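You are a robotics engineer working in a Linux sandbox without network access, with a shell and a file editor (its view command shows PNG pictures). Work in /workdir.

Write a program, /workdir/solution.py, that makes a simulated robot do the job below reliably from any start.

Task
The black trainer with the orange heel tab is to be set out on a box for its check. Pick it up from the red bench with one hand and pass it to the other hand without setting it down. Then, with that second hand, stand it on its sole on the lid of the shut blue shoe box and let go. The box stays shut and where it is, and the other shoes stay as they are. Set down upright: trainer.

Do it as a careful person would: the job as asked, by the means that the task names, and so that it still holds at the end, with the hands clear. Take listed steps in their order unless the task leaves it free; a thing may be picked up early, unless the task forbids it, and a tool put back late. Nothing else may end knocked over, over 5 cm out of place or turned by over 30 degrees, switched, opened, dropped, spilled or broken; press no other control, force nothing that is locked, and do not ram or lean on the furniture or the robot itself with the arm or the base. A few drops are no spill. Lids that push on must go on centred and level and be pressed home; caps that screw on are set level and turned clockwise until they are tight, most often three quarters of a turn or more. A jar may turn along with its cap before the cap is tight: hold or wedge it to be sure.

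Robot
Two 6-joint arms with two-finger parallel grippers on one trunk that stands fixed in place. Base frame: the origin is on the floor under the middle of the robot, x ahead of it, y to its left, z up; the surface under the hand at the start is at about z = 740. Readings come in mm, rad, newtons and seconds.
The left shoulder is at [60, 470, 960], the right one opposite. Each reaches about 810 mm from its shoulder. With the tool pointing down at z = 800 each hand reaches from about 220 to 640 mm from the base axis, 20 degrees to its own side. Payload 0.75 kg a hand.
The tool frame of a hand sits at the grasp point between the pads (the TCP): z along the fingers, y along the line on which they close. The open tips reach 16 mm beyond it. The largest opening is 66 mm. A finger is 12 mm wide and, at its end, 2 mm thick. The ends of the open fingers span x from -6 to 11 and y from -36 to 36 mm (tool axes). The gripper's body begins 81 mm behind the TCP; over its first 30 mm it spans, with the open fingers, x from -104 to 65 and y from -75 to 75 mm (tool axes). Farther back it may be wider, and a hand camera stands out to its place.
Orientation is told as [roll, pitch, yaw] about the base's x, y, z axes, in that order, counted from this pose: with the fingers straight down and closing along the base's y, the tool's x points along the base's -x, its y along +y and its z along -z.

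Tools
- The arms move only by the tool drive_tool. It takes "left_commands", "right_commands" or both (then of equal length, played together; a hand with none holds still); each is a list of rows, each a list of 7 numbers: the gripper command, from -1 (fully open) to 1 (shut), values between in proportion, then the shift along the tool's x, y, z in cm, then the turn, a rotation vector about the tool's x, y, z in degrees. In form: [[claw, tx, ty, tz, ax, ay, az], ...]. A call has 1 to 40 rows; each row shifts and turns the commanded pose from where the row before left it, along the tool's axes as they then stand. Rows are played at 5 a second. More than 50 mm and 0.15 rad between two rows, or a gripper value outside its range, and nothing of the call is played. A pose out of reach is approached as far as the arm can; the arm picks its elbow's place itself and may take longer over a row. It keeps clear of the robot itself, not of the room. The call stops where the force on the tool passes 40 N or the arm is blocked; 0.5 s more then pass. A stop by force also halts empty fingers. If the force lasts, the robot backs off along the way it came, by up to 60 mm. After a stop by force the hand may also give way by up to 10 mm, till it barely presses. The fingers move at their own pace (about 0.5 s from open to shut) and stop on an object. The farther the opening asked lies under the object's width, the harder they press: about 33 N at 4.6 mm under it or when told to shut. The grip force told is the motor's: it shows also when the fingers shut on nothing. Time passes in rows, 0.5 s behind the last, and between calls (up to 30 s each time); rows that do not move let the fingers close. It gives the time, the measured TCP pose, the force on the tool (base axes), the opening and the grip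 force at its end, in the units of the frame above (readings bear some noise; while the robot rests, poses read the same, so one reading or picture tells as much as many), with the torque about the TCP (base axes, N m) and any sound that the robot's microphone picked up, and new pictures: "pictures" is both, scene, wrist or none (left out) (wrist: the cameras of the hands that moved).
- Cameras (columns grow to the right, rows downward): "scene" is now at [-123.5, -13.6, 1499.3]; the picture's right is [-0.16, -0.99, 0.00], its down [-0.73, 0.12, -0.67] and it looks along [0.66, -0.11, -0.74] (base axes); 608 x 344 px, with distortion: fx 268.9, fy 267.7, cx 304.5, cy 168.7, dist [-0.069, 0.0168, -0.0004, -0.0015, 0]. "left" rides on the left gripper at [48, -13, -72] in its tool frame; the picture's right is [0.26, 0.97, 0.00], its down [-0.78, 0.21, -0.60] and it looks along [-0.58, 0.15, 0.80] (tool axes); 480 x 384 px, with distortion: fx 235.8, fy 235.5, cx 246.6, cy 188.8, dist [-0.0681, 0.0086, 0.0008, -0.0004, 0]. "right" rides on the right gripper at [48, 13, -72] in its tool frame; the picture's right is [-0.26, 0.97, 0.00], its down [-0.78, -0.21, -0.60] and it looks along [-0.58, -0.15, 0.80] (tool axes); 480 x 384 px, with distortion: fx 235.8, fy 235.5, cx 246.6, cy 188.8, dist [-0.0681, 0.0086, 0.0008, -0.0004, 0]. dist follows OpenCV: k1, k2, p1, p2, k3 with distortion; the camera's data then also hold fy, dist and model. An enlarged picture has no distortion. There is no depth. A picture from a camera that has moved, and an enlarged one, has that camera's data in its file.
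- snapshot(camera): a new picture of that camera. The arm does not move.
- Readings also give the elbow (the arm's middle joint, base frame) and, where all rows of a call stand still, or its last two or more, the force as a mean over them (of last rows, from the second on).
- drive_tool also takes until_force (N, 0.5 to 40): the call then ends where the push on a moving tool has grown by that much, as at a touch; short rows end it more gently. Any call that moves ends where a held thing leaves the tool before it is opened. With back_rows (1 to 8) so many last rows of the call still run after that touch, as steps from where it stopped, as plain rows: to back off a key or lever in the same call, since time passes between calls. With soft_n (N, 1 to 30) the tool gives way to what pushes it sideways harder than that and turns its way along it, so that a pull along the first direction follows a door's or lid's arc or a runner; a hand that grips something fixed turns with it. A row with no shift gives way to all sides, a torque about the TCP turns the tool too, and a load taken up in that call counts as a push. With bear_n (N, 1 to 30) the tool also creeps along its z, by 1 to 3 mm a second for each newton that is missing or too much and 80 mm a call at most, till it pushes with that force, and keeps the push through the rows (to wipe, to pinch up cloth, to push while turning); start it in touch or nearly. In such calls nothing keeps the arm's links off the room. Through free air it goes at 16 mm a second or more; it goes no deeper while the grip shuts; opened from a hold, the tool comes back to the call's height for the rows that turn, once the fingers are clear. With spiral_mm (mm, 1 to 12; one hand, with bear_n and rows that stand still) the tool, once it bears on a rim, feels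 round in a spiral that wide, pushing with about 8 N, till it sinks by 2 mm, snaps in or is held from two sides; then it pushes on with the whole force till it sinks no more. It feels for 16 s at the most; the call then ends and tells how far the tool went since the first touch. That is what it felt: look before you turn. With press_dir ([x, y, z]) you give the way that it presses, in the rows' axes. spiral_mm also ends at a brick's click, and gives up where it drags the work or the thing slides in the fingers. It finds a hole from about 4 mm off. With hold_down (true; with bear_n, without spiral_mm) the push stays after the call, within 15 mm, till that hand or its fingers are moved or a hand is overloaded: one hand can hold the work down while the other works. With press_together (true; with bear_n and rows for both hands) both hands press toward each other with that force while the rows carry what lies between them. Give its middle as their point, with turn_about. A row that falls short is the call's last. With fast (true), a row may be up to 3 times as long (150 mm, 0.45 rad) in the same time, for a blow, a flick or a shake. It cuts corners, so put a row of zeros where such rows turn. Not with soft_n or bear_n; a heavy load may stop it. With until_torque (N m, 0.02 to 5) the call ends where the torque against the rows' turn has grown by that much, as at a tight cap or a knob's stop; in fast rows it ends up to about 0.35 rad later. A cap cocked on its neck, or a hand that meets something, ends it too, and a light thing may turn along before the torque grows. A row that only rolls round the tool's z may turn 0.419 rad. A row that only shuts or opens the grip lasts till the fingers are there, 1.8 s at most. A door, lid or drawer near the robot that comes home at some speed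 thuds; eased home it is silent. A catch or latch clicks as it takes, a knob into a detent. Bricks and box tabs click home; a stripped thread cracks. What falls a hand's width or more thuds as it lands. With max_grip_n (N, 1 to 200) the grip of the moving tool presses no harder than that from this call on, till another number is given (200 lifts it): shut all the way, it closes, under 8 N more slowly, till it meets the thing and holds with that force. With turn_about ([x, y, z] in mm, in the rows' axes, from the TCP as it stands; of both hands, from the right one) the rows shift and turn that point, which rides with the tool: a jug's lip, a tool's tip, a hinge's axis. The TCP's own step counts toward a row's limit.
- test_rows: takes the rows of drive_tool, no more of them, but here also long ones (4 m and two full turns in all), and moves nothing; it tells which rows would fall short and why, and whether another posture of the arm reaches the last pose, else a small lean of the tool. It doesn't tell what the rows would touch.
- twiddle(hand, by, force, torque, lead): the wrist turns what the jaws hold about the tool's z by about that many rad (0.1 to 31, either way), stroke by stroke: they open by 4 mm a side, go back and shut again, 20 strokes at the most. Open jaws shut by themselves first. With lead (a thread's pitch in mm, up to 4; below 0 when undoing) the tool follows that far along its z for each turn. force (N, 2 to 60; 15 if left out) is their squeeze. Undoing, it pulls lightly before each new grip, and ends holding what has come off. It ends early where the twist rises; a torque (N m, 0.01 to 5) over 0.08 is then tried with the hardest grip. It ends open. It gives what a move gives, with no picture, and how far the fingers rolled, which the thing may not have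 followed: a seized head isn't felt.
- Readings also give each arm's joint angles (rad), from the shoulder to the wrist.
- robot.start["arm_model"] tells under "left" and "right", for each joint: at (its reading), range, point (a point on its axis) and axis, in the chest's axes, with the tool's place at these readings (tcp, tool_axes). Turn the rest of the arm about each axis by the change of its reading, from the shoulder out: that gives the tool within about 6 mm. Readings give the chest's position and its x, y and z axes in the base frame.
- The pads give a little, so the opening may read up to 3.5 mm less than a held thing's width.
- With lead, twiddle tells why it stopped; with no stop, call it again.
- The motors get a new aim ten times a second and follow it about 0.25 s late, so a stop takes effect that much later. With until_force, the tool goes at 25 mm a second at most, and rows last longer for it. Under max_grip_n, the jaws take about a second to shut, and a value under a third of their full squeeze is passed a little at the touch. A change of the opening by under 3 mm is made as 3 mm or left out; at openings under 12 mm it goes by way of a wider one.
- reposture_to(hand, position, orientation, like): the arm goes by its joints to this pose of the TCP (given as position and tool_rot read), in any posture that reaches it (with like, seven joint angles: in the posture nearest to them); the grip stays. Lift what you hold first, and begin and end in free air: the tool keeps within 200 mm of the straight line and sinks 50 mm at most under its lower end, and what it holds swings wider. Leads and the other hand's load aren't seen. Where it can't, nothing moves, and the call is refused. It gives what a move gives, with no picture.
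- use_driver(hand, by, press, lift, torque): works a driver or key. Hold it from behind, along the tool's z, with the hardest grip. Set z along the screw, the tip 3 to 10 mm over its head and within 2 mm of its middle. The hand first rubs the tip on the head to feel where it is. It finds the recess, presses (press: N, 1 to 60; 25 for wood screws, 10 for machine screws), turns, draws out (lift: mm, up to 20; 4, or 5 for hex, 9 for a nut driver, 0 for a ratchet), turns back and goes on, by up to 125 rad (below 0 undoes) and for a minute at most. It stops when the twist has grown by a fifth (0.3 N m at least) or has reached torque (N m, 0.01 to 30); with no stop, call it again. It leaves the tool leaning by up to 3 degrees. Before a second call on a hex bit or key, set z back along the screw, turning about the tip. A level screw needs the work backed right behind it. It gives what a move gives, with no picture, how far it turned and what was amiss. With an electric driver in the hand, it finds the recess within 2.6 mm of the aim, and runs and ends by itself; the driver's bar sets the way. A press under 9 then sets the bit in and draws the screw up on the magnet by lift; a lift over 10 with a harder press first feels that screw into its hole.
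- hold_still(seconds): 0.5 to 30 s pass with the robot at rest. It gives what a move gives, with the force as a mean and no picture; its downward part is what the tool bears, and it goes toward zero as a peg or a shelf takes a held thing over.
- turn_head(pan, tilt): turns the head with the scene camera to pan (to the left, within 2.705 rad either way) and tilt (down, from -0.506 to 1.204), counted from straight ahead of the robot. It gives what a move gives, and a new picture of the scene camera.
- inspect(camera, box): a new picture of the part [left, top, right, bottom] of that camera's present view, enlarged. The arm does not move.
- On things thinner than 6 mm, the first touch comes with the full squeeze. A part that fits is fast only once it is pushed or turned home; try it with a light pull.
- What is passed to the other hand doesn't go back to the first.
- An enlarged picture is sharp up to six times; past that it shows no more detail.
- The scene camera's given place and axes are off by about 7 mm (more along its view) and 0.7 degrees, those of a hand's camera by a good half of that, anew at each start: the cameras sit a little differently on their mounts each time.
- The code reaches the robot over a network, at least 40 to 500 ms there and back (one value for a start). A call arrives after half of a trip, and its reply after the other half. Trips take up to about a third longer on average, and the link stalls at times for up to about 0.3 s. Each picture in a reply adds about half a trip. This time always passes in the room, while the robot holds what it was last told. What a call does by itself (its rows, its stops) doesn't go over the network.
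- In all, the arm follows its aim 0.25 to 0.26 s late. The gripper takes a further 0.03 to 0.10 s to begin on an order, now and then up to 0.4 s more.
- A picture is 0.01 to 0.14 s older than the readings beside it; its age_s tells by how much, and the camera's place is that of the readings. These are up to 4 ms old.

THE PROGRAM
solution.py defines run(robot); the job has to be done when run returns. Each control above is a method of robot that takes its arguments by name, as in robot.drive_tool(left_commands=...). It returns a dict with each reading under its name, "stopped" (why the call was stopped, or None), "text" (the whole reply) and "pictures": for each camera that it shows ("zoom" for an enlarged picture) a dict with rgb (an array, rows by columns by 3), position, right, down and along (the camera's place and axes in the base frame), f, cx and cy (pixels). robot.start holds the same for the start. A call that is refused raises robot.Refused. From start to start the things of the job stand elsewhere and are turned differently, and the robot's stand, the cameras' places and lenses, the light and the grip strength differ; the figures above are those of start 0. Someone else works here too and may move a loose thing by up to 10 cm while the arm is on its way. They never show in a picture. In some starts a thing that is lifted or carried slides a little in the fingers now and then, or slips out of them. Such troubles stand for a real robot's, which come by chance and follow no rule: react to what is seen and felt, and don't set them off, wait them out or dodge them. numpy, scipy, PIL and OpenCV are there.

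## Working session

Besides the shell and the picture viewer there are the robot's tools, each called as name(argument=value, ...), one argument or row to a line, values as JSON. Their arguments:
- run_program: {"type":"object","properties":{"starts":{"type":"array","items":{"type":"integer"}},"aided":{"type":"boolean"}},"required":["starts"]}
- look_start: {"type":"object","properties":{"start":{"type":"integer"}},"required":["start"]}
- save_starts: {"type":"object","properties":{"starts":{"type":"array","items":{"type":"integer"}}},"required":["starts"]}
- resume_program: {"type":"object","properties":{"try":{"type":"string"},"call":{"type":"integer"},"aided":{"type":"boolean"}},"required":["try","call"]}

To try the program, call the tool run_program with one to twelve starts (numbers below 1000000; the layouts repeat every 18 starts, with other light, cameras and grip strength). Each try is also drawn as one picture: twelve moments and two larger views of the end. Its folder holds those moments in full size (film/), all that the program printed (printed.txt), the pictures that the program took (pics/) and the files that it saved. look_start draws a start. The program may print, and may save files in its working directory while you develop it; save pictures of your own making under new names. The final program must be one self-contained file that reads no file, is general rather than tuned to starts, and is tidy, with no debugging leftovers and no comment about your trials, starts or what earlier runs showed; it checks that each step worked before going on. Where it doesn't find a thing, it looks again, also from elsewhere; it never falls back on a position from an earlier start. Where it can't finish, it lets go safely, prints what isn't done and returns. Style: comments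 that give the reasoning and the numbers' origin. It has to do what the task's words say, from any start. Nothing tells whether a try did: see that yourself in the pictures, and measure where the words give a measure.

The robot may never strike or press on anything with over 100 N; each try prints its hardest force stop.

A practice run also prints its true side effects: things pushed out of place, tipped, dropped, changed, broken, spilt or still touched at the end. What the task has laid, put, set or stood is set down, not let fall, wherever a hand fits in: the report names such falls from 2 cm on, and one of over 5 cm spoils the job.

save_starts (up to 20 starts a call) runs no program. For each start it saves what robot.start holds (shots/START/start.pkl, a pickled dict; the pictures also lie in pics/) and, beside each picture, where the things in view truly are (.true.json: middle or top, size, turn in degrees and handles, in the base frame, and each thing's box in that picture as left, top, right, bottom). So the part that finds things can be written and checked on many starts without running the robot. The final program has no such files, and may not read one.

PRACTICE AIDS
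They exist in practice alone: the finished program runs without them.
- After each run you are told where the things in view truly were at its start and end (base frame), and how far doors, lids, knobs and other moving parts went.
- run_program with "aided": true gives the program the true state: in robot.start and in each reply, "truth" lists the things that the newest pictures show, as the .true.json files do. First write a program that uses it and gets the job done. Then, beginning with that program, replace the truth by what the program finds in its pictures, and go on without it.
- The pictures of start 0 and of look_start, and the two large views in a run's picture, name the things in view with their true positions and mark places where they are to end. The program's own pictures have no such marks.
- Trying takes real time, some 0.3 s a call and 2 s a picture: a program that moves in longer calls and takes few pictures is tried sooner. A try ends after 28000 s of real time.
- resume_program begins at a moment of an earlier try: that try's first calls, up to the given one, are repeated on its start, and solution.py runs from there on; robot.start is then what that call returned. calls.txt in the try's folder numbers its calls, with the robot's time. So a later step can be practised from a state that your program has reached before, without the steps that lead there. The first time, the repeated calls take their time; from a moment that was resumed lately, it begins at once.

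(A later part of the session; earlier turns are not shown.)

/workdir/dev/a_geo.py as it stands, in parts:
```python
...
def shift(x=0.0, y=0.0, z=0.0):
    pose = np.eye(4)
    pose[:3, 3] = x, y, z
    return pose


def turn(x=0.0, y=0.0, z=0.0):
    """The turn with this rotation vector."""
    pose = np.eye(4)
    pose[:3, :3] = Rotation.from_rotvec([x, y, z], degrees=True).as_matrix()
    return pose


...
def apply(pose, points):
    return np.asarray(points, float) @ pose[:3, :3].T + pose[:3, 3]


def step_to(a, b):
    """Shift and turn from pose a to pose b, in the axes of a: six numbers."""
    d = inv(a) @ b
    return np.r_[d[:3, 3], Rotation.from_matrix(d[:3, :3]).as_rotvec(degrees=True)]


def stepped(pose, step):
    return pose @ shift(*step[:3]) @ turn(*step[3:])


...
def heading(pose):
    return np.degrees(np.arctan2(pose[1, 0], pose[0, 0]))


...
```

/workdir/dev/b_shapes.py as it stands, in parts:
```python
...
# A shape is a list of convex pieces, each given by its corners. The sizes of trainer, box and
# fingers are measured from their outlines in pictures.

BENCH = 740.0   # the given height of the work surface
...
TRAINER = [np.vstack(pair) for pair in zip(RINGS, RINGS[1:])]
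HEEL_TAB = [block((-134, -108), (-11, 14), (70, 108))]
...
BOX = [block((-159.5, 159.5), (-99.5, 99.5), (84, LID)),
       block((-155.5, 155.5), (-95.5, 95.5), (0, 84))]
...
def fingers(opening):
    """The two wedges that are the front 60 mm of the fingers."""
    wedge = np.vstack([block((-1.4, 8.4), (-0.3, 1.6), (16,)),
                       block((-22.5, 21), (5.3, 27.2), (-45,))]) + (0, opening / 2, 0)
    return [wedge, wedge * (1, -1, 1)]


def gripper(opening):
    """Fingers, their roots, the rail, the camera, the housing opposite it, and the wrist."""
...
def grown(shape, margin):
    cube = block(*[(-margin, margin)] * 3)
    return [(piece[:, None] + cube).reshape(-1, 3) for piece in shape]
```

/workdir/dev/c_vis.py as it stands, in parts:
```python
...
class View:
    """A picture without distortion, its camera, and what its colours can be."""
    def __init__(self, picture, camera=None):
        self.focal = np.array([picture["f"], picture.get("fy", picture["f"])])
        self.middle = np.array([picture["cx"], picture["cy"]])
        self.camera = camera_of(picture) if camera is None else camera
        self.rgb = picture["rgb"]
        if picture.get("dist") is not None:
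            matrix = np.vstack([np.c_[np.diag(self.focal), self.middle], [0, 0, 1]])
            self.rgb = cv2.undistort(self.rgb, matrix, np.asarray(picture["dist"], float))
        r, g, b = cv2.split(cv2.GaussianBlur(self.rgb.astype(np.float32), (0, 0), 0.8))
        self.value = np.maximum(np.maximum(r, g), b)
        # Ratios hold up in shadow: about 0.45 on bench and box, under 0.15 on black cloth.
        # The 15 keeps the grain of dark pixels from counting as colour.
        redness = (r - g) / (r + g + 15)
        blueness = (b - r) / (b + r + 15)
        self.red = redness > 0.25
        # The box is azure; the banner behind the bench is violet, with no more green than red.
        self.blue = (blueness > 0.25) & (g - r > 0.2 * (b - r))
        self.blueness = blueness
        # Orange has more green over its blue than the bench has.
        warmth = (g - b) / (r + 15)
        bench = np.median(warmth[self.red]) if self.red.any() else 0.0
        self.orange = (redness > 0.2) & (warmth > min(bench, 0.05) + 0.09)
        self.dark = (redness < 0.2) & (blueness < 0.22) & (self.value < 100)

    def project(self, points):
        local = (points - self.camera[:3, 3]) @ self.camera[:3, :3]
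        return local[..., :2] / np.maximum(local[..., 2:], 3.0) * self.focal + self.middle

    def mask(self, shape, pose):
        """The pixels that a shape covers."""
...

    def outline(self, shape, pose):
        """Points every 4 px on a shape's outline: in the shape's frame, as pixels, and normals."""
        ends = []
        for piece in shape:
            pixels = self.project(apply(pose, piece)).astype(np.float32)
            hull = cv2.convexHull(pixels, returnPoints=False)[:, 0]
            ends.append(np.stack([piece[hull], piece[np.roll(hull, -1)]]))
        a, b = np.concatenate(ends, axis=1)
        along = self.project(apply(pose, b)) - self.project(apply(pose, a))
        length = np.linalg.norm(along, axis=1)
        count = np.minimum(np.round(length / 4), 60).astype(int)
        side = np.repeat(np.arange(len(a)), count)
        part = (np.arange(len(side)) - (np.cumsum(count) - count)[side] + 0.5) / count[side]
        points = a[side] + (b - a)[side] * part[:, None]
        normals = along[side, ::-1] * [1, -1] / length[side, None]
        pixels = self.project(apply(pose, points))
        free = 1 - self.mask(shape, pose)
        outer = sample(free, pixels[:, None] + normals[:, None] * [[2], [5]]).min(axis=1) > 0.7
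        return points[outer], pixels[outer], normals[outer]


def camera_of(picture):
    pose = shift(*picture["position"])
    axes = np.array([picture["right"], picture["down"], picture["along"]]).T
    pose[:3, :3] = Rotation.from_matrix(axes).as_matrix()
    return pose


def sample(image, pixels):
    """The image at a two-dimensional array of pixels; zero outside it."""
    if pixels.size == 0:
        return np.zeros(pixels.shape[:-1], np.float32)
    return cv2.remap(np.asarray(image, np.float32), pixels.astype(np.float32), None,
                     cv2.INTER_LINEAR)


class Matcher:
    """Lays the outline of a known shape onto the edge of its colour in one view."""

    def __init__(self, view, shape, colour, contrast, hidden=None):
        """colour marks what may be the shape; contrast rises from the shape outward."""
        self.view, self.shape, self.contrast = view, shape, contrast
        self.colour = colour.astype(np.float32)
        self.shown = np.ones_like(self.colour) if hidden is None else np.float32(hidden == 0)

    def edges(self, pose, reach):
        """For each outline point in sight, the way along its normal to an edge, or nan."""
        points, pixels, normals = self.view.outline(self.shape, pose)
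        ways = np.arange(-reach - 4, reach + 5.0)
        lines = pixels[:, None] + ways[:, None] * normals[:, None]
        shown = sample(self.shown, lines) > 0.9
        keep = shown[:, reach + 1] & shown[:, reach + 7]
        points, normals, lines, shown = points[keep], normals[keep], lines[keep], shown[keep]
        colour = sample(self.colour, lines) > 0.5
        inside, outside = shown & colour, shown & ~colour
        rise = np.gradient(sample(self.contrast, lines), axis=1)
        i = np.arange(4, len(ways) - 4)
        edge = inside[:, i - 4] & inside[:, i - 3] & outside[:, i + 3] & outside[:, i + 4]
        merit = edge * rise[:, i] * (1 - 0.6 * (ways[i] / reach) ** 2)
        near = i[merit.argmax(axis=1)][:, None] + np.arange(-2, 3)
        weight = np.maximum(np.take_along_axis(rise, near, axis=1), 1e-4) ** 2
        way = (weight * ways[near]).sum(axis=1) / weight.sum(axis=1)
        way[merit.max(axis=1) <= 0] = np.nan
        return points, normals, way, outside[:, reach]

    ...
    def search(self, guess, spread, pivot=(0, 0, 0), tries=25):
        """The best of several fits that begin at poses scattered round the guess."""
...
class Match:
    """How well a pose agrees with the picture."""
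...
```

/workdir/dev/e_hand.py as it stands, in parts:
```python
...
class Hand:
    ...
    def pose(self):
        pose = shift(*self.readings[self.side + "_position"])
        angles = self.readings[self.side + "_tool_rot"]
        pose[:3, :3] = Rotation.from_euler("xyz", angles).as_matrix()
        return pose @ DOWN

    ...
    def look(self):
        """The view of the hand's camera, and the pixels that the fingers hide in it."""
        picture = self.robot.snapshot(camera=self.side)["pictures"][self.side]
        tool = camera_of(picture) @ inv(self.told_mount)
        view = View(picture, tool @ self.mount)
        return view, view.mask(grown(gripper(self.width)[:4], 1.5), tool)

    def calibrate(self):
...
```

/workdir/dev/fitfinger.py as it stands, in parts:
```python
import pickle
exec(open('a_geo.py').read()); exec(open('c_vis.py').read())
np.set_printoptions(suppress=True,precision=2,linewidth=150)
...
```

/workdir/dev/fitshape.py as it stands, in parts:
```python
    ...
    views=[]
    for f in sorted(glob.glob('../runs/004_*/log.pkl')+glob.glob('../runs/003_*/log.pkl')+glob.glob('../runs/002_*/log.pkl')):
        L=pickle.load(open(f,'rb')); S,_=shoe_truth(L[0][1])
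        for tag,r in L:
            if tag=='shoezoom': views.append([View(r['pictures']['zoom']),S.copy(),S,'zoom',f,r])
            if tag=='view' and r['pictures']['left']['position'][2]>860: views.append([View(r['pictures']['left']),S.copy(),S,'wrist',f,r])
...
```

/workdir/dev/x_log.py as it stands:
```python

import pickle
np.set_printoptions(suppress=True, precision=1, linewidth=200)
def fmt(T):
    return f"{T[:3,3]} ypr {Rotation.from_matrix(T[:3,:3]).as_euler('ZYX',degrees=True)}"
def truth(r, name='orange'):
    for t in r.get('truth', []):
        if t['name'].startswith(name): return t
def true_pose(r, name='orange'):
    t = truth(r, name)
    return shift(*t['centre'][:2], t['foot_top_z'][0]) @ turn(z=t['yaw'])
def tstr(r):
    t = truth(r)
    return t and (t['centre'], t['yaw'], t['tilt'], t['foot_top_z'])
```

```bash
cd /workdir; for s in 2 9; do sed 's/scene (346, 608, 3)/scene/; s/  */ /g' runs/008_start$s/printed.txt | grep -v '^ File\|^ ~\|^ L\.\|^ self' | head -34 | cut -c1-220; done; ls runs/008_start9/pics/*.png | xargs -n1 basename | tr '\n' ' '
```

```text
(np.float64(1.9065862296939058e-13), np.float64(2.6839403072787782e-14))
True True [ 3.3 -5.8 -1.1 -0.2 0.1 -0.2] [ 1.1 1. -1.1 -0.1 0.1 -0. ]
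===== 68 22
seen 185 0.67 [483.7 222.3 741. ] ypr [-67.5 1.2 -1.8] err [ -12.1 -0.2 -130. -1.7 -0.2 -4.5]
seen 2 -1.58 [477.4 235. 744.8] ypr [-67.7 0.9 -1.8] err [ 0.6 14.8 -79.5 0.8 -0.3 0.1]
seen 3 -1.63 [471.2 243.6 747.9] ypr [-67.8 0.8 -1.8] err [ 3.1 10.5 -45.7 0.2 0.1 -0.3]
down 26.1 w 40.1 8 -1.48 tip [-120.2 1.5 67.5] err [ 0. 1.7 -0.1 0.1 -0. -0.5] 
 wrist [468.1 246. 750. ] ypr [-68.4 0.6 -1.9] scene 11 -0.88 [467. 233.9 749. ] ypr [-69.6 -0.8 -2.2] ([384.0, 218.0, 792.0], -67.0, 0, [740.0, 844.0])
shut 29.0 w 0.0 0 -2.0 tip [-120.2 1.5 67.5] err [ 0. 1.7 -0.1 0.1 -0. -0.5] 
 wrist [469. 246.5 750.5] ypr [-68.5 0.6 -1.7] scene 10 -0.88 [466.4 233.6 748.4] ypr [-69.5 -1. -2.2] ([384.0, 218.0, 792.0], -67.0, 0, [740.0, 844.0])
lifted 32.1 w 0.0 0 -1.98 tip [-120.2 1.5 67.5] err [ 0. 1.7 -0.1 0.1 -0. -0.5] 
 wrist [469.1 248. 813. ] ypr [-68.5 1.1 -1.9] scene 0 -2.0 [469.1 248. 813. ] ypr [-68.5 1.1 -1.9] ([384.0, 218.0, 792.0], -67.0, 0, [740.0, 844.0])
shaken 42.2 w 0.0 0 -2.0 tip [-120.2 1.5 67.5] err [ 0. 1.7 -0.1 0.1 -0. -0.5] 
 wrist [475.3 243.6 832.5] ypr [-68.4 -0.6 -0.7] scene 11 -1.39 [506.4 249.1 866.4] ypr [-62.5 -7.5 0.6] ([384.0, 218.0, 792.0], -67.0, 0, [740.0, 844.0])
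shaken 52.4 w 0.0 0 -2.0 tip [-120.2 1.5 67.5] err [ 0. 1.7 -0.1 0.1 -0. -0.5] 
 wrist [475.3 244.7 832.5] ypr [-68.4 -0.6 -0.6] scene 10 -1.33 [505.6 240.3 867. ] ypr [-63.7 -7.5 0.2] ([384.0, 218.0, 792.0], -67.0, 0, [740.0, 844.0])
===== 58 20
seen 179 0.6 [384.7 224.2 742. ] ypr [-70.9 1.2 -2.4] err [ -13.5 6.8 -119.9 -0.2 0.3 -4. ]
seen 112 0.48 [383.8 223.9 739.1] ypr [-70.5 2.3 -2.2] err [ 0.7 -4.5 -79.5 -1.2 0.1 0.3]
seen 117 0.53 [383.3 223. 737.9] ypr [-70.6 3.4 -2.5] err [ 0.1 -2.3 -53. -1. 0.3 -0.4]
down 70.7 w 40.1 145 0.53 tip [-124.6 0.6 58.3] err [-1.6 0.1 -0.1 0.6 2.5 -0.1] 
 wrist [383.1 220.6 739. ] ypr [-70. 2.7 -5. ] scene 149 0.91 [380.7 217.6 752. ] ypr [-67.6 -0.3 -1.6] ([384.0, 219.0, 792.0], -67.0, 0, [740.0, 844.0])
shut 77.6 w 14.9 116 0.88 tip [-122.7 -1.2 57.5] err [-2.9 2. -0.2 0.3 0.7 0.6] 
 wrist [384.7 225.7 737.7] ypr [-70.1 3.3 -3.4] scene 154 0.83 [377. 219.1 761.5] ypr [-68.4 -1.6 -1. ] ([385.0, 225.0, 794.0], -67.0, 1, [739.0, 848.0])
lifted 80.0 w 14.9 110 0.84 tip [-122.5 -1.1 56.1] err [-2.7 3. 1.1 1.2 0.2 0.7] 
 wrist [377.3 232.1 792.3] ypr [-70.2 4.5 -4.2] scene 156 0.94 [374.1 228.6 804.3] ypr [-67.4 1. -3.7] ([379.0, 229.0, 845.0], -67.0, 2, [791.0, 900.0])
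shaken 89.0 w 14.6 116 0.88 tip [-122.2 -1.1 57.2] err [-2.7 3. -0.1 1.9 0.2 0.7] 
 wrist [382.1 229. 808.5] ypr [-69.7 2.2 -3. ] scene 163 0.95 [378.1 225.3 820.8] ypr [-67.4 -1.1 -2.3] ([382.0, 228.0, 861.0], -67.0, 1, [807.0, 916.0])
shaken 98.1 w 14.6 121 0.89 tip [-122.4 -1. 56.5] err [-2.6 3.2 0.7 2.2 0.2 0.8] 
 wrist [381.9 226.6 809.1] ypr [-69.7 2. -3.1] scene 161 0.95 [378.2 223.2 820.5] ypr [-67.1 -0.9 -2.3] ([382.0, 225.0, 861.0], -67.0, 1, [807.0, 916.0])
===== 48 18
seen 134 0.62 [382.9 228.2 736.5] ypr [-70. 1.1 -1.3] err [ 6.8 -6.9 -127.4 0.4 0.4 -2.7]
seen 83 0.42 [381.6 226.9 736.4] ypr [-70.3 2.4 -1.3] err [ -1.3 4.3 -76.7 1.2 0.2 -0. ]
seen 94 0.52 [381.2 225.8 737. ] ypr [-70.8 2.9 -0.7] err [ -1.6 0.6 -61.8 0.7 0.5 -0.3]
(np.float64(5.684341886080802e-14), np.float64(1.0804036318278662e-14))
True True [-0.8 -6.3 1. 0.1 -0.1 -0. ] [2. 0.5 7.5 0.2 0. 0.1]
===== 68 22
seen 136 0.51 [465.3 294.4 742.8] ypr [-50.7 3.1 2.4] err [ -24.7 0.3 -125.9 -3.1 -4.4 -3.7]
seen 115 0.54 [460.9 288.9 741.2] ypr [-51.9 4.4 2. ] err [ 4.2 -4.7 -74.3 -0.9 -0.3 -1. ]
seen 24 -0.7 [428.8 269.7 753.5] ypr [-53.1 3.4 1.5] err [ 33.9 11.8 -35.5 0.8 0.1 -1.2]
down 28.1 w 40.0 20 -0.68 tip [-122. 2.5 65.7] err [ 1.1 0.6 2.2 0. -0.3 -0.2] 
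 wrist [427.7 267.4 756. ] ypr [-53.7 3.3 1.9] scene 4 -0.92 [411.3 274.8 747.8] ypr [-56. 6.9 1.3] ([358.0, 284.0, 792.0], -49.0, 0, [740.0, 844.0])
shut 31.2 w 0.0 1 -1.21 tip [-123.1 3.1 65.9] err [ 1.6 -0.1 2.5 1. 0.2 -0.7] 
 wrist [426.7 264.2 758.1] ypr [-53.9 2.3 1.1] scene 10 -0.9 [391.1 284.3 747.2] ypr [-57.3 7.6 -0.6] ([358.0, 284.0, 792.0], -49.0, 0, [740.0, 844.0])
lifted 34.6 w 0.0 42 0.39 tip [-124. 6.5 65.5] err [ 4.1 -0.4 3.5 2.4 3.3 -1.4] 
 wrist [421. 259.9 827.4] ypr [-53.5 1.4 -2.2] scene 5 -1.89 [423. 255.7 828.8] ypr [-53.5 0.3 -2.4] ([358.0, 284.0, 792.0], -49.0, 0, [740.0, 844.0])
shaken 44.9 w 0.0 44 0.38 tip [-123.5 5. 65.4] err [ 2.8 0.2 3.3 2.1 2.6 -2.8] 
 wrist [422.1 257.7 840.1] ypr [-54.9 0.2 -1.5] scene 15 -1.09 [449.2 268.8 867.8] ypr [-48.7 -6.5 -0.1] ([358.0, 284.0, 792.0], -49.0, 0, [740.0, 844.0])
shaken 55.4 w 0.0 44 0.4 tip [-123.7 4.2 65.4] err [ 2. 0. 3.3 2.4 2.7 -3.4] 
 wrist [422.3 256.7 841.7] ypr [-55.3 -0.1 -1.8] scene 12 -1.13 [446. 265.5 871.7] ypr [-50.3 -6.9 -0.4] ([358.0, 284.0, 792.0], -49.0, 0, [740.0, 844.0])
===== 58 20
seen 151 0.7 [367.8 309.5 735.8] ypr [-55.8 2.6 3.6] err [ 19. -8.8 -131.6 1.7 5.8 -4.4]
seen 123 0.52 [360.8 302.8 733.2] ypr [-56.8 2.8 3.3] err [ -7.7 3. -80.8 0.3 0.1 -1.3]
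seen 92 0.38 [356.9 293.5 735.2] ypr [-59. 3.7 3.9] err [ -6.8 5.2 -47.3 0.3 1.5 -1.7]
down 81.2 w 40.3 140 0.49 tip [-127. 3.2 51.2] err [-1.2 0.6 7.1 2.5 -1.7 -0.3] 
 wrist [355.1 292. 736.1] ypr [-58.7 6.1 2.7] scene 198 0.88 [332.3 277.8 737.7] ypr [-51.7 3.6 0.1] ([354.0, 287.0, 793.0], -55.0, 2, [740.0, 847.0])
shut 88.4 w 19.1 81 0.64 tip [-125.4 0.1 55.2] err [ 0.4 2.2 3.3 8. 3.9 -4.1] 
 wrist [346.7 302. 718.7] ypr [-63. 12.6 6.2] scene 194 0.75 [330.6 285.7 737.7] ypr [-53.7 1.1 3.7] ([349.0, 294.0, 794.0], -55.0, 1, [739.0, 849.0])
lifted 91.4 w 18.7 102 0.78 tip [-125.2 2.6 55.6] err [-3.7 1.9 3.4 6.4 9.8 -5.2] 
 wrist [333.3 305.6 777.2] ypr [-66.2 13.4 9.7] scene 221 0.93 [321.9 289.4 790.1] ypr [-55.4 0.5 -0.5] ([338.0, 294.0, 852.0], -56.0, 2, [797.0, 908.0])
shaken 100.9 w 18.7 111 0.86 tip [-126. 2.8 55.5] err [-3.9 2.4 3.8 5.9 10. -5.4] 
 wrist [338. 301. 787.3] ypr [-66.2 11.8 10.6] scene 220 0.91 [327. 286.6 799.8] ypr [-54.5 -0.4 0.7] ([341.0, 292.0, 862.0], -56.0, 3, [803.0, 922.0])
shaken 110.3 w 18.4 108 0.85 tip [-126.5 2.8 55.2] err [-3.9 2.7 4.2 5.5 9.8 -5.4] 
 wrist [338.7 299.8 788.9] ypr [-66.2 11.3 10.4] scene 219 0.89 [328. 286.6 801.5] ypr [-54.6 -1.1 1.3] ([342.0, 292.0, 864.0], -56.0, 3, [804.0, 925.0])
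===== 48 18
seen 149 0.66 [356.5 317.1 734.6] ypr [-61. 3. 2.8] err [ 20. -10.9 -133.8 2. 5.3 -5.6]
seen 98 0.4 [349.2 312.7 727.4] ypr [-61.3 5. 2.3] err [ -6.9 7.5 -79. 1.8 -0.2 -0.2]
seen 89 0.47 [348.9 305.7 732.6] ypr [-62.4 4.8 2.9] err [ -3. 2.5 -57.9 -0.3 1. -0.8]
000_left.png 000_right.png 000_scene.png 004_left.png 005_right.png 006_scene.png 007_scene.png 010_left.png 015_left.png 018_left.png 022_left.png 023_zoom.png 025_left.png 026_zoom.png 029_left.png 030_zoom.png 035_left.png 036_zoom.png 040_left.png 041_zoom.png 046_scene.png 049_left.png 052_left.png 055_left.png 058_left.png 059_zoom.png 063_left.png 064_zoom.png 066_left.png 067_zoom.png 072_left.png 073_zoom.png 077_left.png 078_zoom.png 083_scene.png 085_left.png 090_left.png 093_left.png 
```

```bash
cd /workdir/dev; cat >> x_log.py <<'E'
def overlay(m, pose, text=''):
    v = m.view
    im = (255 * (v.rgb / 255) ** .6).astype(np.uint8)
    im[m.shown == 0] = im[m.shown == 0] * 0.6 + 20
    P, n, way, astray = m.edges(pose, 8)
    d = np.linalg.norm(apply(pose, P) - v.camera[:3, 3], axis=1)
    on = np.abs(way) < np.maximum(1.5, 2 * v.focal[0] / d)
    for q, o, a in zip(v.project(apply(pose, P)), on, astray):
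        cv2.circle(im, tuple(int(t) for t in np.round(q)), 1, (0, 255, 0) if o else (255, 255, 255) if a else (0, 255, 255), -1)
    cv2.putText(im, text, (3, im.shape[0] - 6), 0, 0.5, (255, 255, 0), 1)
    return im
def load_pic(f):
    import json
    p = json.load(open(f + '.json')); p['rgb'] = cv2.imread(f + '.png')[..., ::-1].copy(); return p
def ypr(p, a): 
    T = shift(*p); T[:3, :3] = Rotation.from_euler('ZYX', a, degrees=True).as_matrix(); return T
E
cat ../runs/008_start9/pics/055_left.json | head -c 700; cat > /tmp/t3.py <<'E'
for f in 'a_geo b_shapes c_vis x_log'.split(): exec(open(f+'.py').read())
ims=[]
for n,p,a,w in [('049',[367.8,309.5,735.8],[-55.8,2.6,3.6],40),('055',[356.9,293.5,735.2],[-59,3.7,3.9],40),('058',[355.1,292,736.1],[-58.7,6.1,2.7],40),('063',[346.7,302,718.7],[-63,12.6,6.2],19),('066',[333.3,305.6,777.2],[-66.2,13.4,9.7],19),('093',[348.9,305.7,732.6],[-62.4,4.8,2.9],40)]:
    pic=load_pic(f'../runs/008_start9/pics/{n}_left')
    v=View(pic,stepped(camera_of(pic),[-0.8,-6.3,1,0.1,-0.1,0]))
    m=Matcher(v,TRAINER,v.dark|v.orange,v.value)
    im=overlay(m,ypr(p,a),n); im[m.colour>0,2]+=40
    ims.append(im)
cv2.imwrite('/tmp/a.png',np.vstack([np.hstack(ims[:3]),np.hstack(ims[3:])])[...,::-1])
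E
python /tmp/t3.py
```

```text
{"position": [289.2, 318.4, 920.7], "right": [-0.7143, 0.5958, 0.3671], "down": [0.6468, 0.3618, 0.6715], "along": [0.2673, 0.7171, -0.6437], "f": 235.8, "cx": 246.6, "cy": 188.8, "fy": 235.5, "dist": [-0.0681, 0.0086, 0.0008, -0.0004, 0], "model": "radial", "age_s": 0.077}
```

View /tmp/a.png

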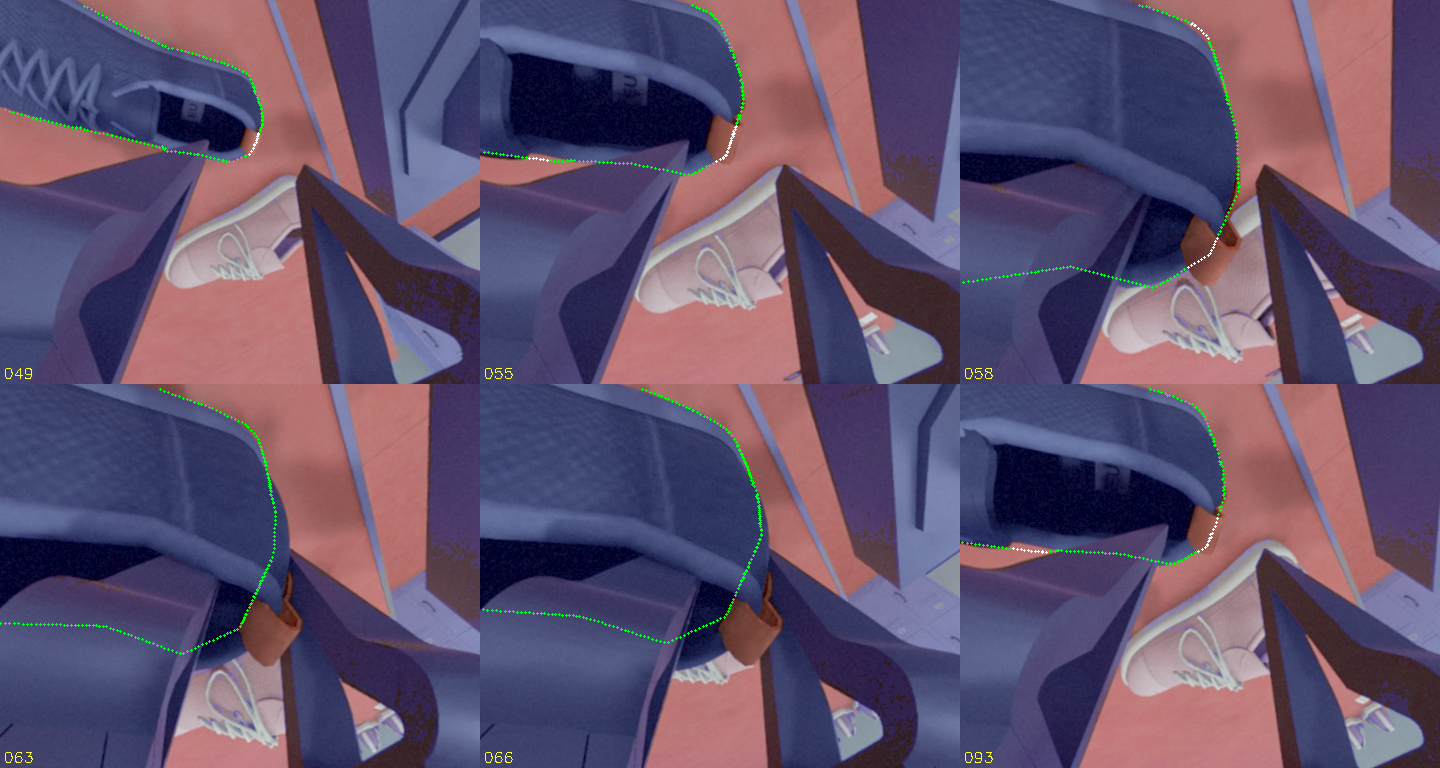

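```bash
cd /workdir/dev; cat > /tmp/t4.py <<'E'
for f in 'a_geo b_shapes c_vis x_log'.split(): exec(open(f+'.py').read())
import glob
pic=load_pic('../runs/008_start9/pics/063_left'); v=View(pic); print(v.rgb[245:255,265:275].mean((0,1)), v.rgb[60:70,330:340].mean((0,1)), v.orange[250,270])
m=Matcher(v,TRAINER,v.dark|v.orange,v.value); P,n,way,a=m.edges(ypr([346.7,302,718.7],[-63,12.6,6.2]),8); print(len(way),np.isfinite(way).sum())
ims=[]
for d in sorted(glob.glob('../runs/004_*')):
    L=dict(pickle.load(open(d+'/log.pkl','rb')))
    v=View(L['shoezoom']['pictures']['zoom']); S=true_pose(L['head'])
    m=Matcher(v,TRAINER,v.dark,v.value).search(S,(15,15,8,1,1,3))
    t=v.mask(HEEL_TAB,m.pose)>0; body=v.mask(TRAINER,m.pose)>0
    r,g,b=cv2.split(cv2.GaussianBlur(v.rgb.astype(np.float32),(0,0),0.8)); w=(g-b)/(r+15); red=(r-g)/(r+g+15)
    hue=(g-b)/np.maximum(r-b,1)
    k=t&(red>0.2); ring=(cv2.dilate(np.uint8(body),np.ones((31,31)))>0)&~t&(red>0.2)
    print(d[-7:],round(m.score,2),t.sum(),(t&v.orange).sum(),(ring&v.orange).sum(),'warm tab95 %.2f ring50 %.2f ring99.5 %.2f'%(np.percentile(w[k],95),*np.percentile(w[ring],[50,99.5])),'hue tab95 %.2f ring50 %.2f 99.5 %.2f'%(np.percentile(hue[k],95),*np.percentile(hue[ring],[50,99.5])))
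    c=v.project(apply(m.pose,[-118,1,90])); im=cv2.getRectSubPix(v.rgb,(80,80),tuple(c.astype(float))); ims.append(cv2.resize(im,None,fx=2,fy=2))
cv2.imwrite('/tmp/a.png',np.vstack([np.hstack(ims[:6]),np.hstack(ims[6:])])[...,::-1])
E
python /tmp/t4.py
```

```text
[73.1 29.8 23.4] [143.4  65.2  63.5] False
183 60
_start0 0.7 5256 38 4 warm tab95 0.08 ring50 -0.01 ring99.5 0.08 hue tab95 0.16 ring50 -0.01 99.5 0.14
_start1 0.85 2930 0 0 warm tab95 0.10 ring50 0.01 ring99.5 0.07 hue tab95 0.16 ring50 0.03 99.5 0.14
start10 0.82 1601 0 0 warm tab95 0.09 ring50 0.01 ring99.5 0.03 hue tab95 0.16 ring50 0.03 99.5 0.08
start11 0.7 5019 0 0 warm tab95 0.09 ring50 0.01 ring99.5 0.05 hue tab95 0.16 ring50 0.02 99.5 0.10
start12 0.83 1940 0 0 warm tab95 0.10 ring50 0.01 ring99.5 0.09 hue tab95 0.17 ring50 0.03 99.5 0.15
start13 0.77 4992 0 0 warm tab95 0.08 ring50 0.01 ring99.5 0.07 hue tab95 0.15 ring50 0.01 99.5 0.13
start17 0.86 1555 0 0 warm tab95 0.08 ring50 -0.00 ring99.5 0.01 hue tab95 0.15 ring50 -0.00 99.5 0.02
_start2 0.66 4727 0 0 warm tab95 0.09 ring50 0.01 ring99.5 0.07 hue tab95 0.16 ring50 0.02 99.5 0.12
_start3 0.84 2116 2 0 warm tab95 0.08 ring50 -0.00 ring99.5 0.04 hue tab95 0.14 ring50 -0.00 99.5 0.08
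_start4 0.83 2166 0 0 warm tab95 0.11 ring50 0.03 ring99.5 0.04 hue tab95 0.19 ring50 0.05 99.5 0.08
_start5 0.6 3858 0 0 warm tab95 0.09 ring50 0.01 ring99.5 0.08 hue tab95 0.16 ring50 0.03 99.5 0.13
_start8 0.86 1520 0 0 warm tab95 0.10 ring50 0.02 ring99.5 0.03 hue tab95 0.16 ring50 0.04 99.5 0.07
```

View /tmp/a.png

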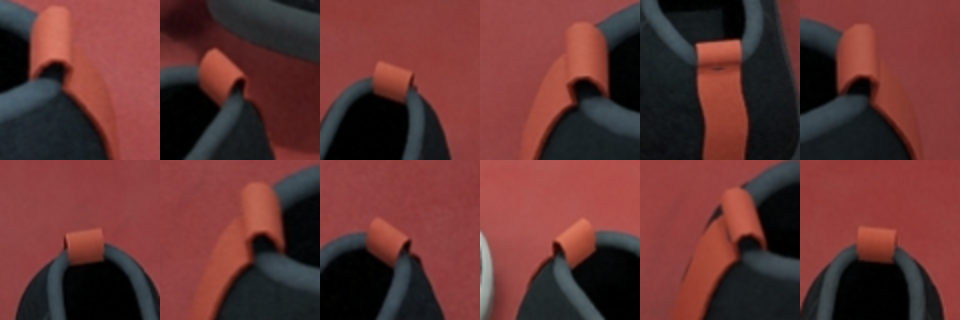

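```bash
cd /workdir/dev; python - <<'E'
s=open('c_vis.py').read()
s=s.replace("""        # Orange has more green over its blue than the bench has.
        warmth = (g - b) / (r + 15)
        bench = np.median(warmth[self.red]) if self.red.any() else 0.0
        self.orange = (redness > 0.2) & (warmth > min(bench, 0.05) + 0.09)
""","""        # The tab has more green over its blue than the bench has: 0.075 more by this measure.
        warmth = cv2.GaussianBlur((g - b) / (r + 15), (0, 0), 1.2)
        bench = np.median(warmth[self.red]) if self.red.any() else 0.0
        self.orange = self.red & (warmth > bench + 0.045)
""")
s=s.replace('''    def __init__(self, view, shape, colour, contrast, hidden=None):
        """colour marks what may be the shape; contrast rises from the shape outward."""
        self.view, self.shape, self.contrast = view, shape, contrast
        self.colour = colour.astype(np.float32)
        self.shown = np.ones_like(self.colour) if hidden is None else np.float32(hidden == 0)
''','''    def __init__(self, view, shape, colour, contrast, trim=()):
        """colour marks what may be the shape, contrast rises from the shape outward, and trim
        is the parts of the shape that have another colour."""
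        self.view, self.shape, self.contrast, self.trim = view, shape, contrast, trim
        self.colour = colour.astype(np.float32)
''')
s=s.replace('''        shown = sample(self.shown, lines) > 0.9
''','''        shown = sample(self.view.shown > self.view.mask(self.trim, pose), lines) > 0.9
''')
s=s.replace('''        self.value = np.maximum(np.maximum(r, g), b)
''','''        self.value = np.maximum(np.maximum(r, g), b)
        self.shown = np.ones(r.shape, np.uint8)
''')
s=s.replace('''    def outline(self''','''    def hide(self, shape, pose):
        """Leaves out of all fits what lies behind this shape."""
        self.shown[self.mask(shape, pose) > 0] = 0

    def outline(self''')
open('c_vis.py','w').write(s)
s=open('e_hand.py').read()
s=s.replace('''        """The view of the hand's camera, and the pixels that the fingers hide in it."""
''','''        """The view of the hand's camera past the fingers."""
''').replace('''        return view, view.mask(grown(gripper(self.width)[:4], 1.5), tool)
''','''        view.hide(grown(gripper(self.width)[:4], 1.5), tool)
        return view
''')
open('e_hand.py','w').write(s)
s=open('x_log.py').read().replace('m.shown','v.shown').replace('(0, 255, 255)','(255, 0, 255)')
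open('x_log.py','w').write(s)
E
cat > d_find.py <<'E'

def trainer_in(view):
    return Matcher(view, TRAINER, view.dark, view.value, trim=HEEL_TAB)


def box_in(view):
    return Matcher(view, BOX, view.blue, -view.blueness)


def shows_tab(view, pose):
    """Whether there is orange at the heel: a third of the tab's top, which is 19 by 12 mm."""
    mm_per_pixel = np.linalg.norm(pose[:3, 3] - view.camera[:3, 3]) / view.focal[0]
    return (view.orange * view.mask(HEEL_TAB, pose)).sum() * mm_per_pixel ** 2 > 75


def patches(view, colour, length, width, level, count):
    """Where the colour fills a patch of this size at this height, with plain surface round it.

    Gives the best few as poses on the floor; each may be wrong by half a turn.
    """
    cell = 8
    grid = np.stack(np.meshgrid(np.arange(100, 900, cell), np.arange(-800, 800, cell), level,
                                indexing="ij"), axis=-1)[:, :, 0]     # all that the arms reach
    pixels = view.project(grid)
    inside = sample(colour * view.shown, pixels)
    around = sample((view.red | view.blue) * ~colour * view.shown, pixels)
    x, y = np.mgrid[-28:29, -28:29] * cell
    headings = np.arange(0, 180, 10)
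    merits = []
    for angle in np.radians(headings):
        along = np.abs(x * np.cos(angle) + y * np.sin(angle))
        across = np.abs(y * np.cos(angle) - x * np.sin(angle))
        patch, wider = ((along / (length / 2 + rim)) ** 3 + (across / (width / 2 + rim)) ** 3 < 1
                        for rim in (0, 30))
        ring = wider & ~patch
        merits.append(cv2.filter2D(inside, -1, patch / patch.sum())
                      * cv2.filter2D(around, -1, ring / ring.sum()))
    merit, best_heading = np.max(merits, axis=0), headings[np.argmax(merits, axis=0)]
    for _ in range(count):
        peak = np.unravel_index(merit.argmax(), merit.shape)
        if merit[peak] < 0.15:
            return
        yield shift(*grid[peak][:2]) @ turn(z=best_heading[peak])
        merit[np.linalg.norm(grid - grid[peak], axis=2) < width] = 0

E
cat > /tmp/t5.py <<'E'
for f in 'a_geo b_shapes c_vis d_find x_log'.split(): exec(open(f+'.py').read())
import glob,time
ims=[]
for d in sorted(glob.glob('../runs/004_*')):
    L=dict(pickle.load(open(d+'/log.pkl','rb')))
    v=View(L['head']['pictures']['scene']); z=View(L['shoezoom']['pictures']['zoom']); S=true_pose(L['head']); t0=time.time()
    P=list(patches(v,v.dark,280,115,BENCH+40,4))
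    ms=[trainer_in(z).search(shift(z=BENCH)@P[0]@turn(z=a),(15,15,8,1,1,8),tries=3) for a in(0,180)]
    m=max(ms,key=Match.worth)
    B=next(patches(v,v.blue,370,210,BENCH+80,1)); b=box_in(v).search(shift(z=BENCH)@B,(20,20,8,1,1,8),tries=3)
    print(d[-7:],len(P),step_to(S,P[0])[[0,1,5]],[(round(k.score,2),bool(shows_tab(z,k.pose))) for k in ms],step_to(S,m.pose),'box',round(b.score,2),b.pose[:3,3]-true_pose(L['head'],'shoe box')[:3,3],round(heading(b.pose),1),round(time.time()-t0,2))
E
python /tmp/t5.py | sed 's/np.float64//g'
```

```text
Traceback (most recent call last):
  File "/tmp/t5.py", line 11, in <module>
    print(d[-7:],len(P),step_to(S,P[0])[[0,1,5]],[(round(k.score,2),bool(shows_tab(z,k.pose))) for k in ms],step_to(S,m.pose),'box',round(b.score,2),b.pose[:3,3]-true_pose(L['head'],'shoe box')[:3,3],round(heading(b.pose),1),round(time.time()-t0,2))
                                                                                                                                                                  ~~~~~~~~~^^^^^^^^^^^^^^^^^^^^^^
  File "<string>", line 11, in true_pose
TypeError: 'NoneType' object is not subscriptable
```

```bash
cd /workdir/dev; sed -i "s/true_pose(L\['head'\],'shoe box')\[:3,3\]/true_pose(L['head'],'box lid')[:3,3]+[0,0,84]/" /tmp/t5.py; python /tmp/t5.py | sed 's/np.float64//g'
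```

```text
_start0 4 [-3.4 29.9  5. ] [((0.9), True), ((-0.45), False)] [ 3.  23.1 -1.7 -0.3  0.1 -1.2] box 0.93 [-13.7  -2.   -2.6] -179.9 0.23
_start1 4 [ 7.   7.7 11. ] [((0.95), True), ((-0.19), False)] [ 6.9  1.4  2.  -0.7  0.3 -0.5] box 0.94 [ 3.5  4.4 -2.8] 0.4 0.22
start10 4 [-3.  -5.7  1. ] [((0.93), True), ((-0.02), False)] [ 2.3 -5.9 -2.  -0.3 -0.7 -0.5] box -1.34 [-66.9  -4.   -0.5] 121.9 0.25
start11 4 [-13.2 -17.1 176. ] [((-0.43), False), ((0.92), True)] [-1.6 -7.  -1.9  0.2  0.4 -0.4] box -1.31 [-78.9  -9.   -0.7] 123.6 0.25
start12 4 [-14.7   8.7  -4. ] [((0.83), True), ((-0.31), False)] [-2.6  6.7  9.2  0.2 -0.1 -0.5] box 0.93 [ 4.8  5.1 -4.8] 179.3 0.21
start13 4 [ 1. 16.  3.] [((0.92), True), ((-0.52), False)] [ 2.4  0.2 -4.2 -0.4  0.4 -1.5] box 1.0 [ 10.1   1.1 -13.1] 0.3 0.22
start17 4 [  1.8 -11.9 180. ] [((0.06), False), ((0.97), True)] [ 20.5 -10.6  14.   -0.5  -0.   -1. ] box 0.94 [-13.1  -0.3   5.6] -179.9 0.21
_start2 4 [-11.1  -4.6 174. ] [((-0.57), False), ((0.76), True)] [-2.3 -4.6 11.1  0.3  0.1 -0.3] box 0.94 [5.3 2.5 1.9] 0.4 0.26
_start3 4 [-4.2 -9.4  7. ] [((1.0), True), ((0.07), False)] [11.  -2.9 12.3 -0.1  0.4 -0.8] box -0.62 [-6.5 -9.8  7.1] 167.1 0.28
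_start4 4 [ -4.2   5.2 172. ] [((0.06), False), ((0.94), True)] [-2.1  7.4 -0.3  0.   0.9 -0.9] box 0.94 [13.2  7.7 -8.2] -0.2 0.24
_start5 4 [ -0.1  -8.5 174. ] [((-0.52), False), ((0.84), True)] [-2.  -7.1  2.4  0.2  0.6 -0.1] box 0.92 [ 0.5  1.4 -3.2] 0.3 0.25
_start8 4 [   1.3  -16.1 -175. ] [((0.06), False), ((0.97), True)] [12.9 -9.2  9.4 -0.9 -0.1 -0.3] box 0.88 [-5.1  6.4  1.3] 0.3 0.22
```

```bash
cd /workdir/dev; cat > /tmp/t6.py <<'E'
for f in 'a_geo b_shapes c_vis d_find x_log'.split(): exec(open(f+'.py').read())
ims=[]
for d in (10,11,3):
    L=dict(pickle.load(open(f'../runs/004_start{d}/log.pkl','rb')))
    v=View(L['head']['pictures']['scene'])
    B=next(patches(v,v.blue,370,210,BENCH+80,1)); m=box_in(v); b=m.search(shift(z=BENCH)@B,(20,20,8,1,1,8),tries=3)
    k=np.zeros_like(v.rgb); k[v.blue,2]=255; k[v.red,0]=200
    ims.append(np.hstack([overlay(m,b.pose),k]))
cv2.imwrite('/tmp/a.png',np.vstack(ims)[...,::-1])
E
python /tmp/t6.py
```

```text
(no output)
```

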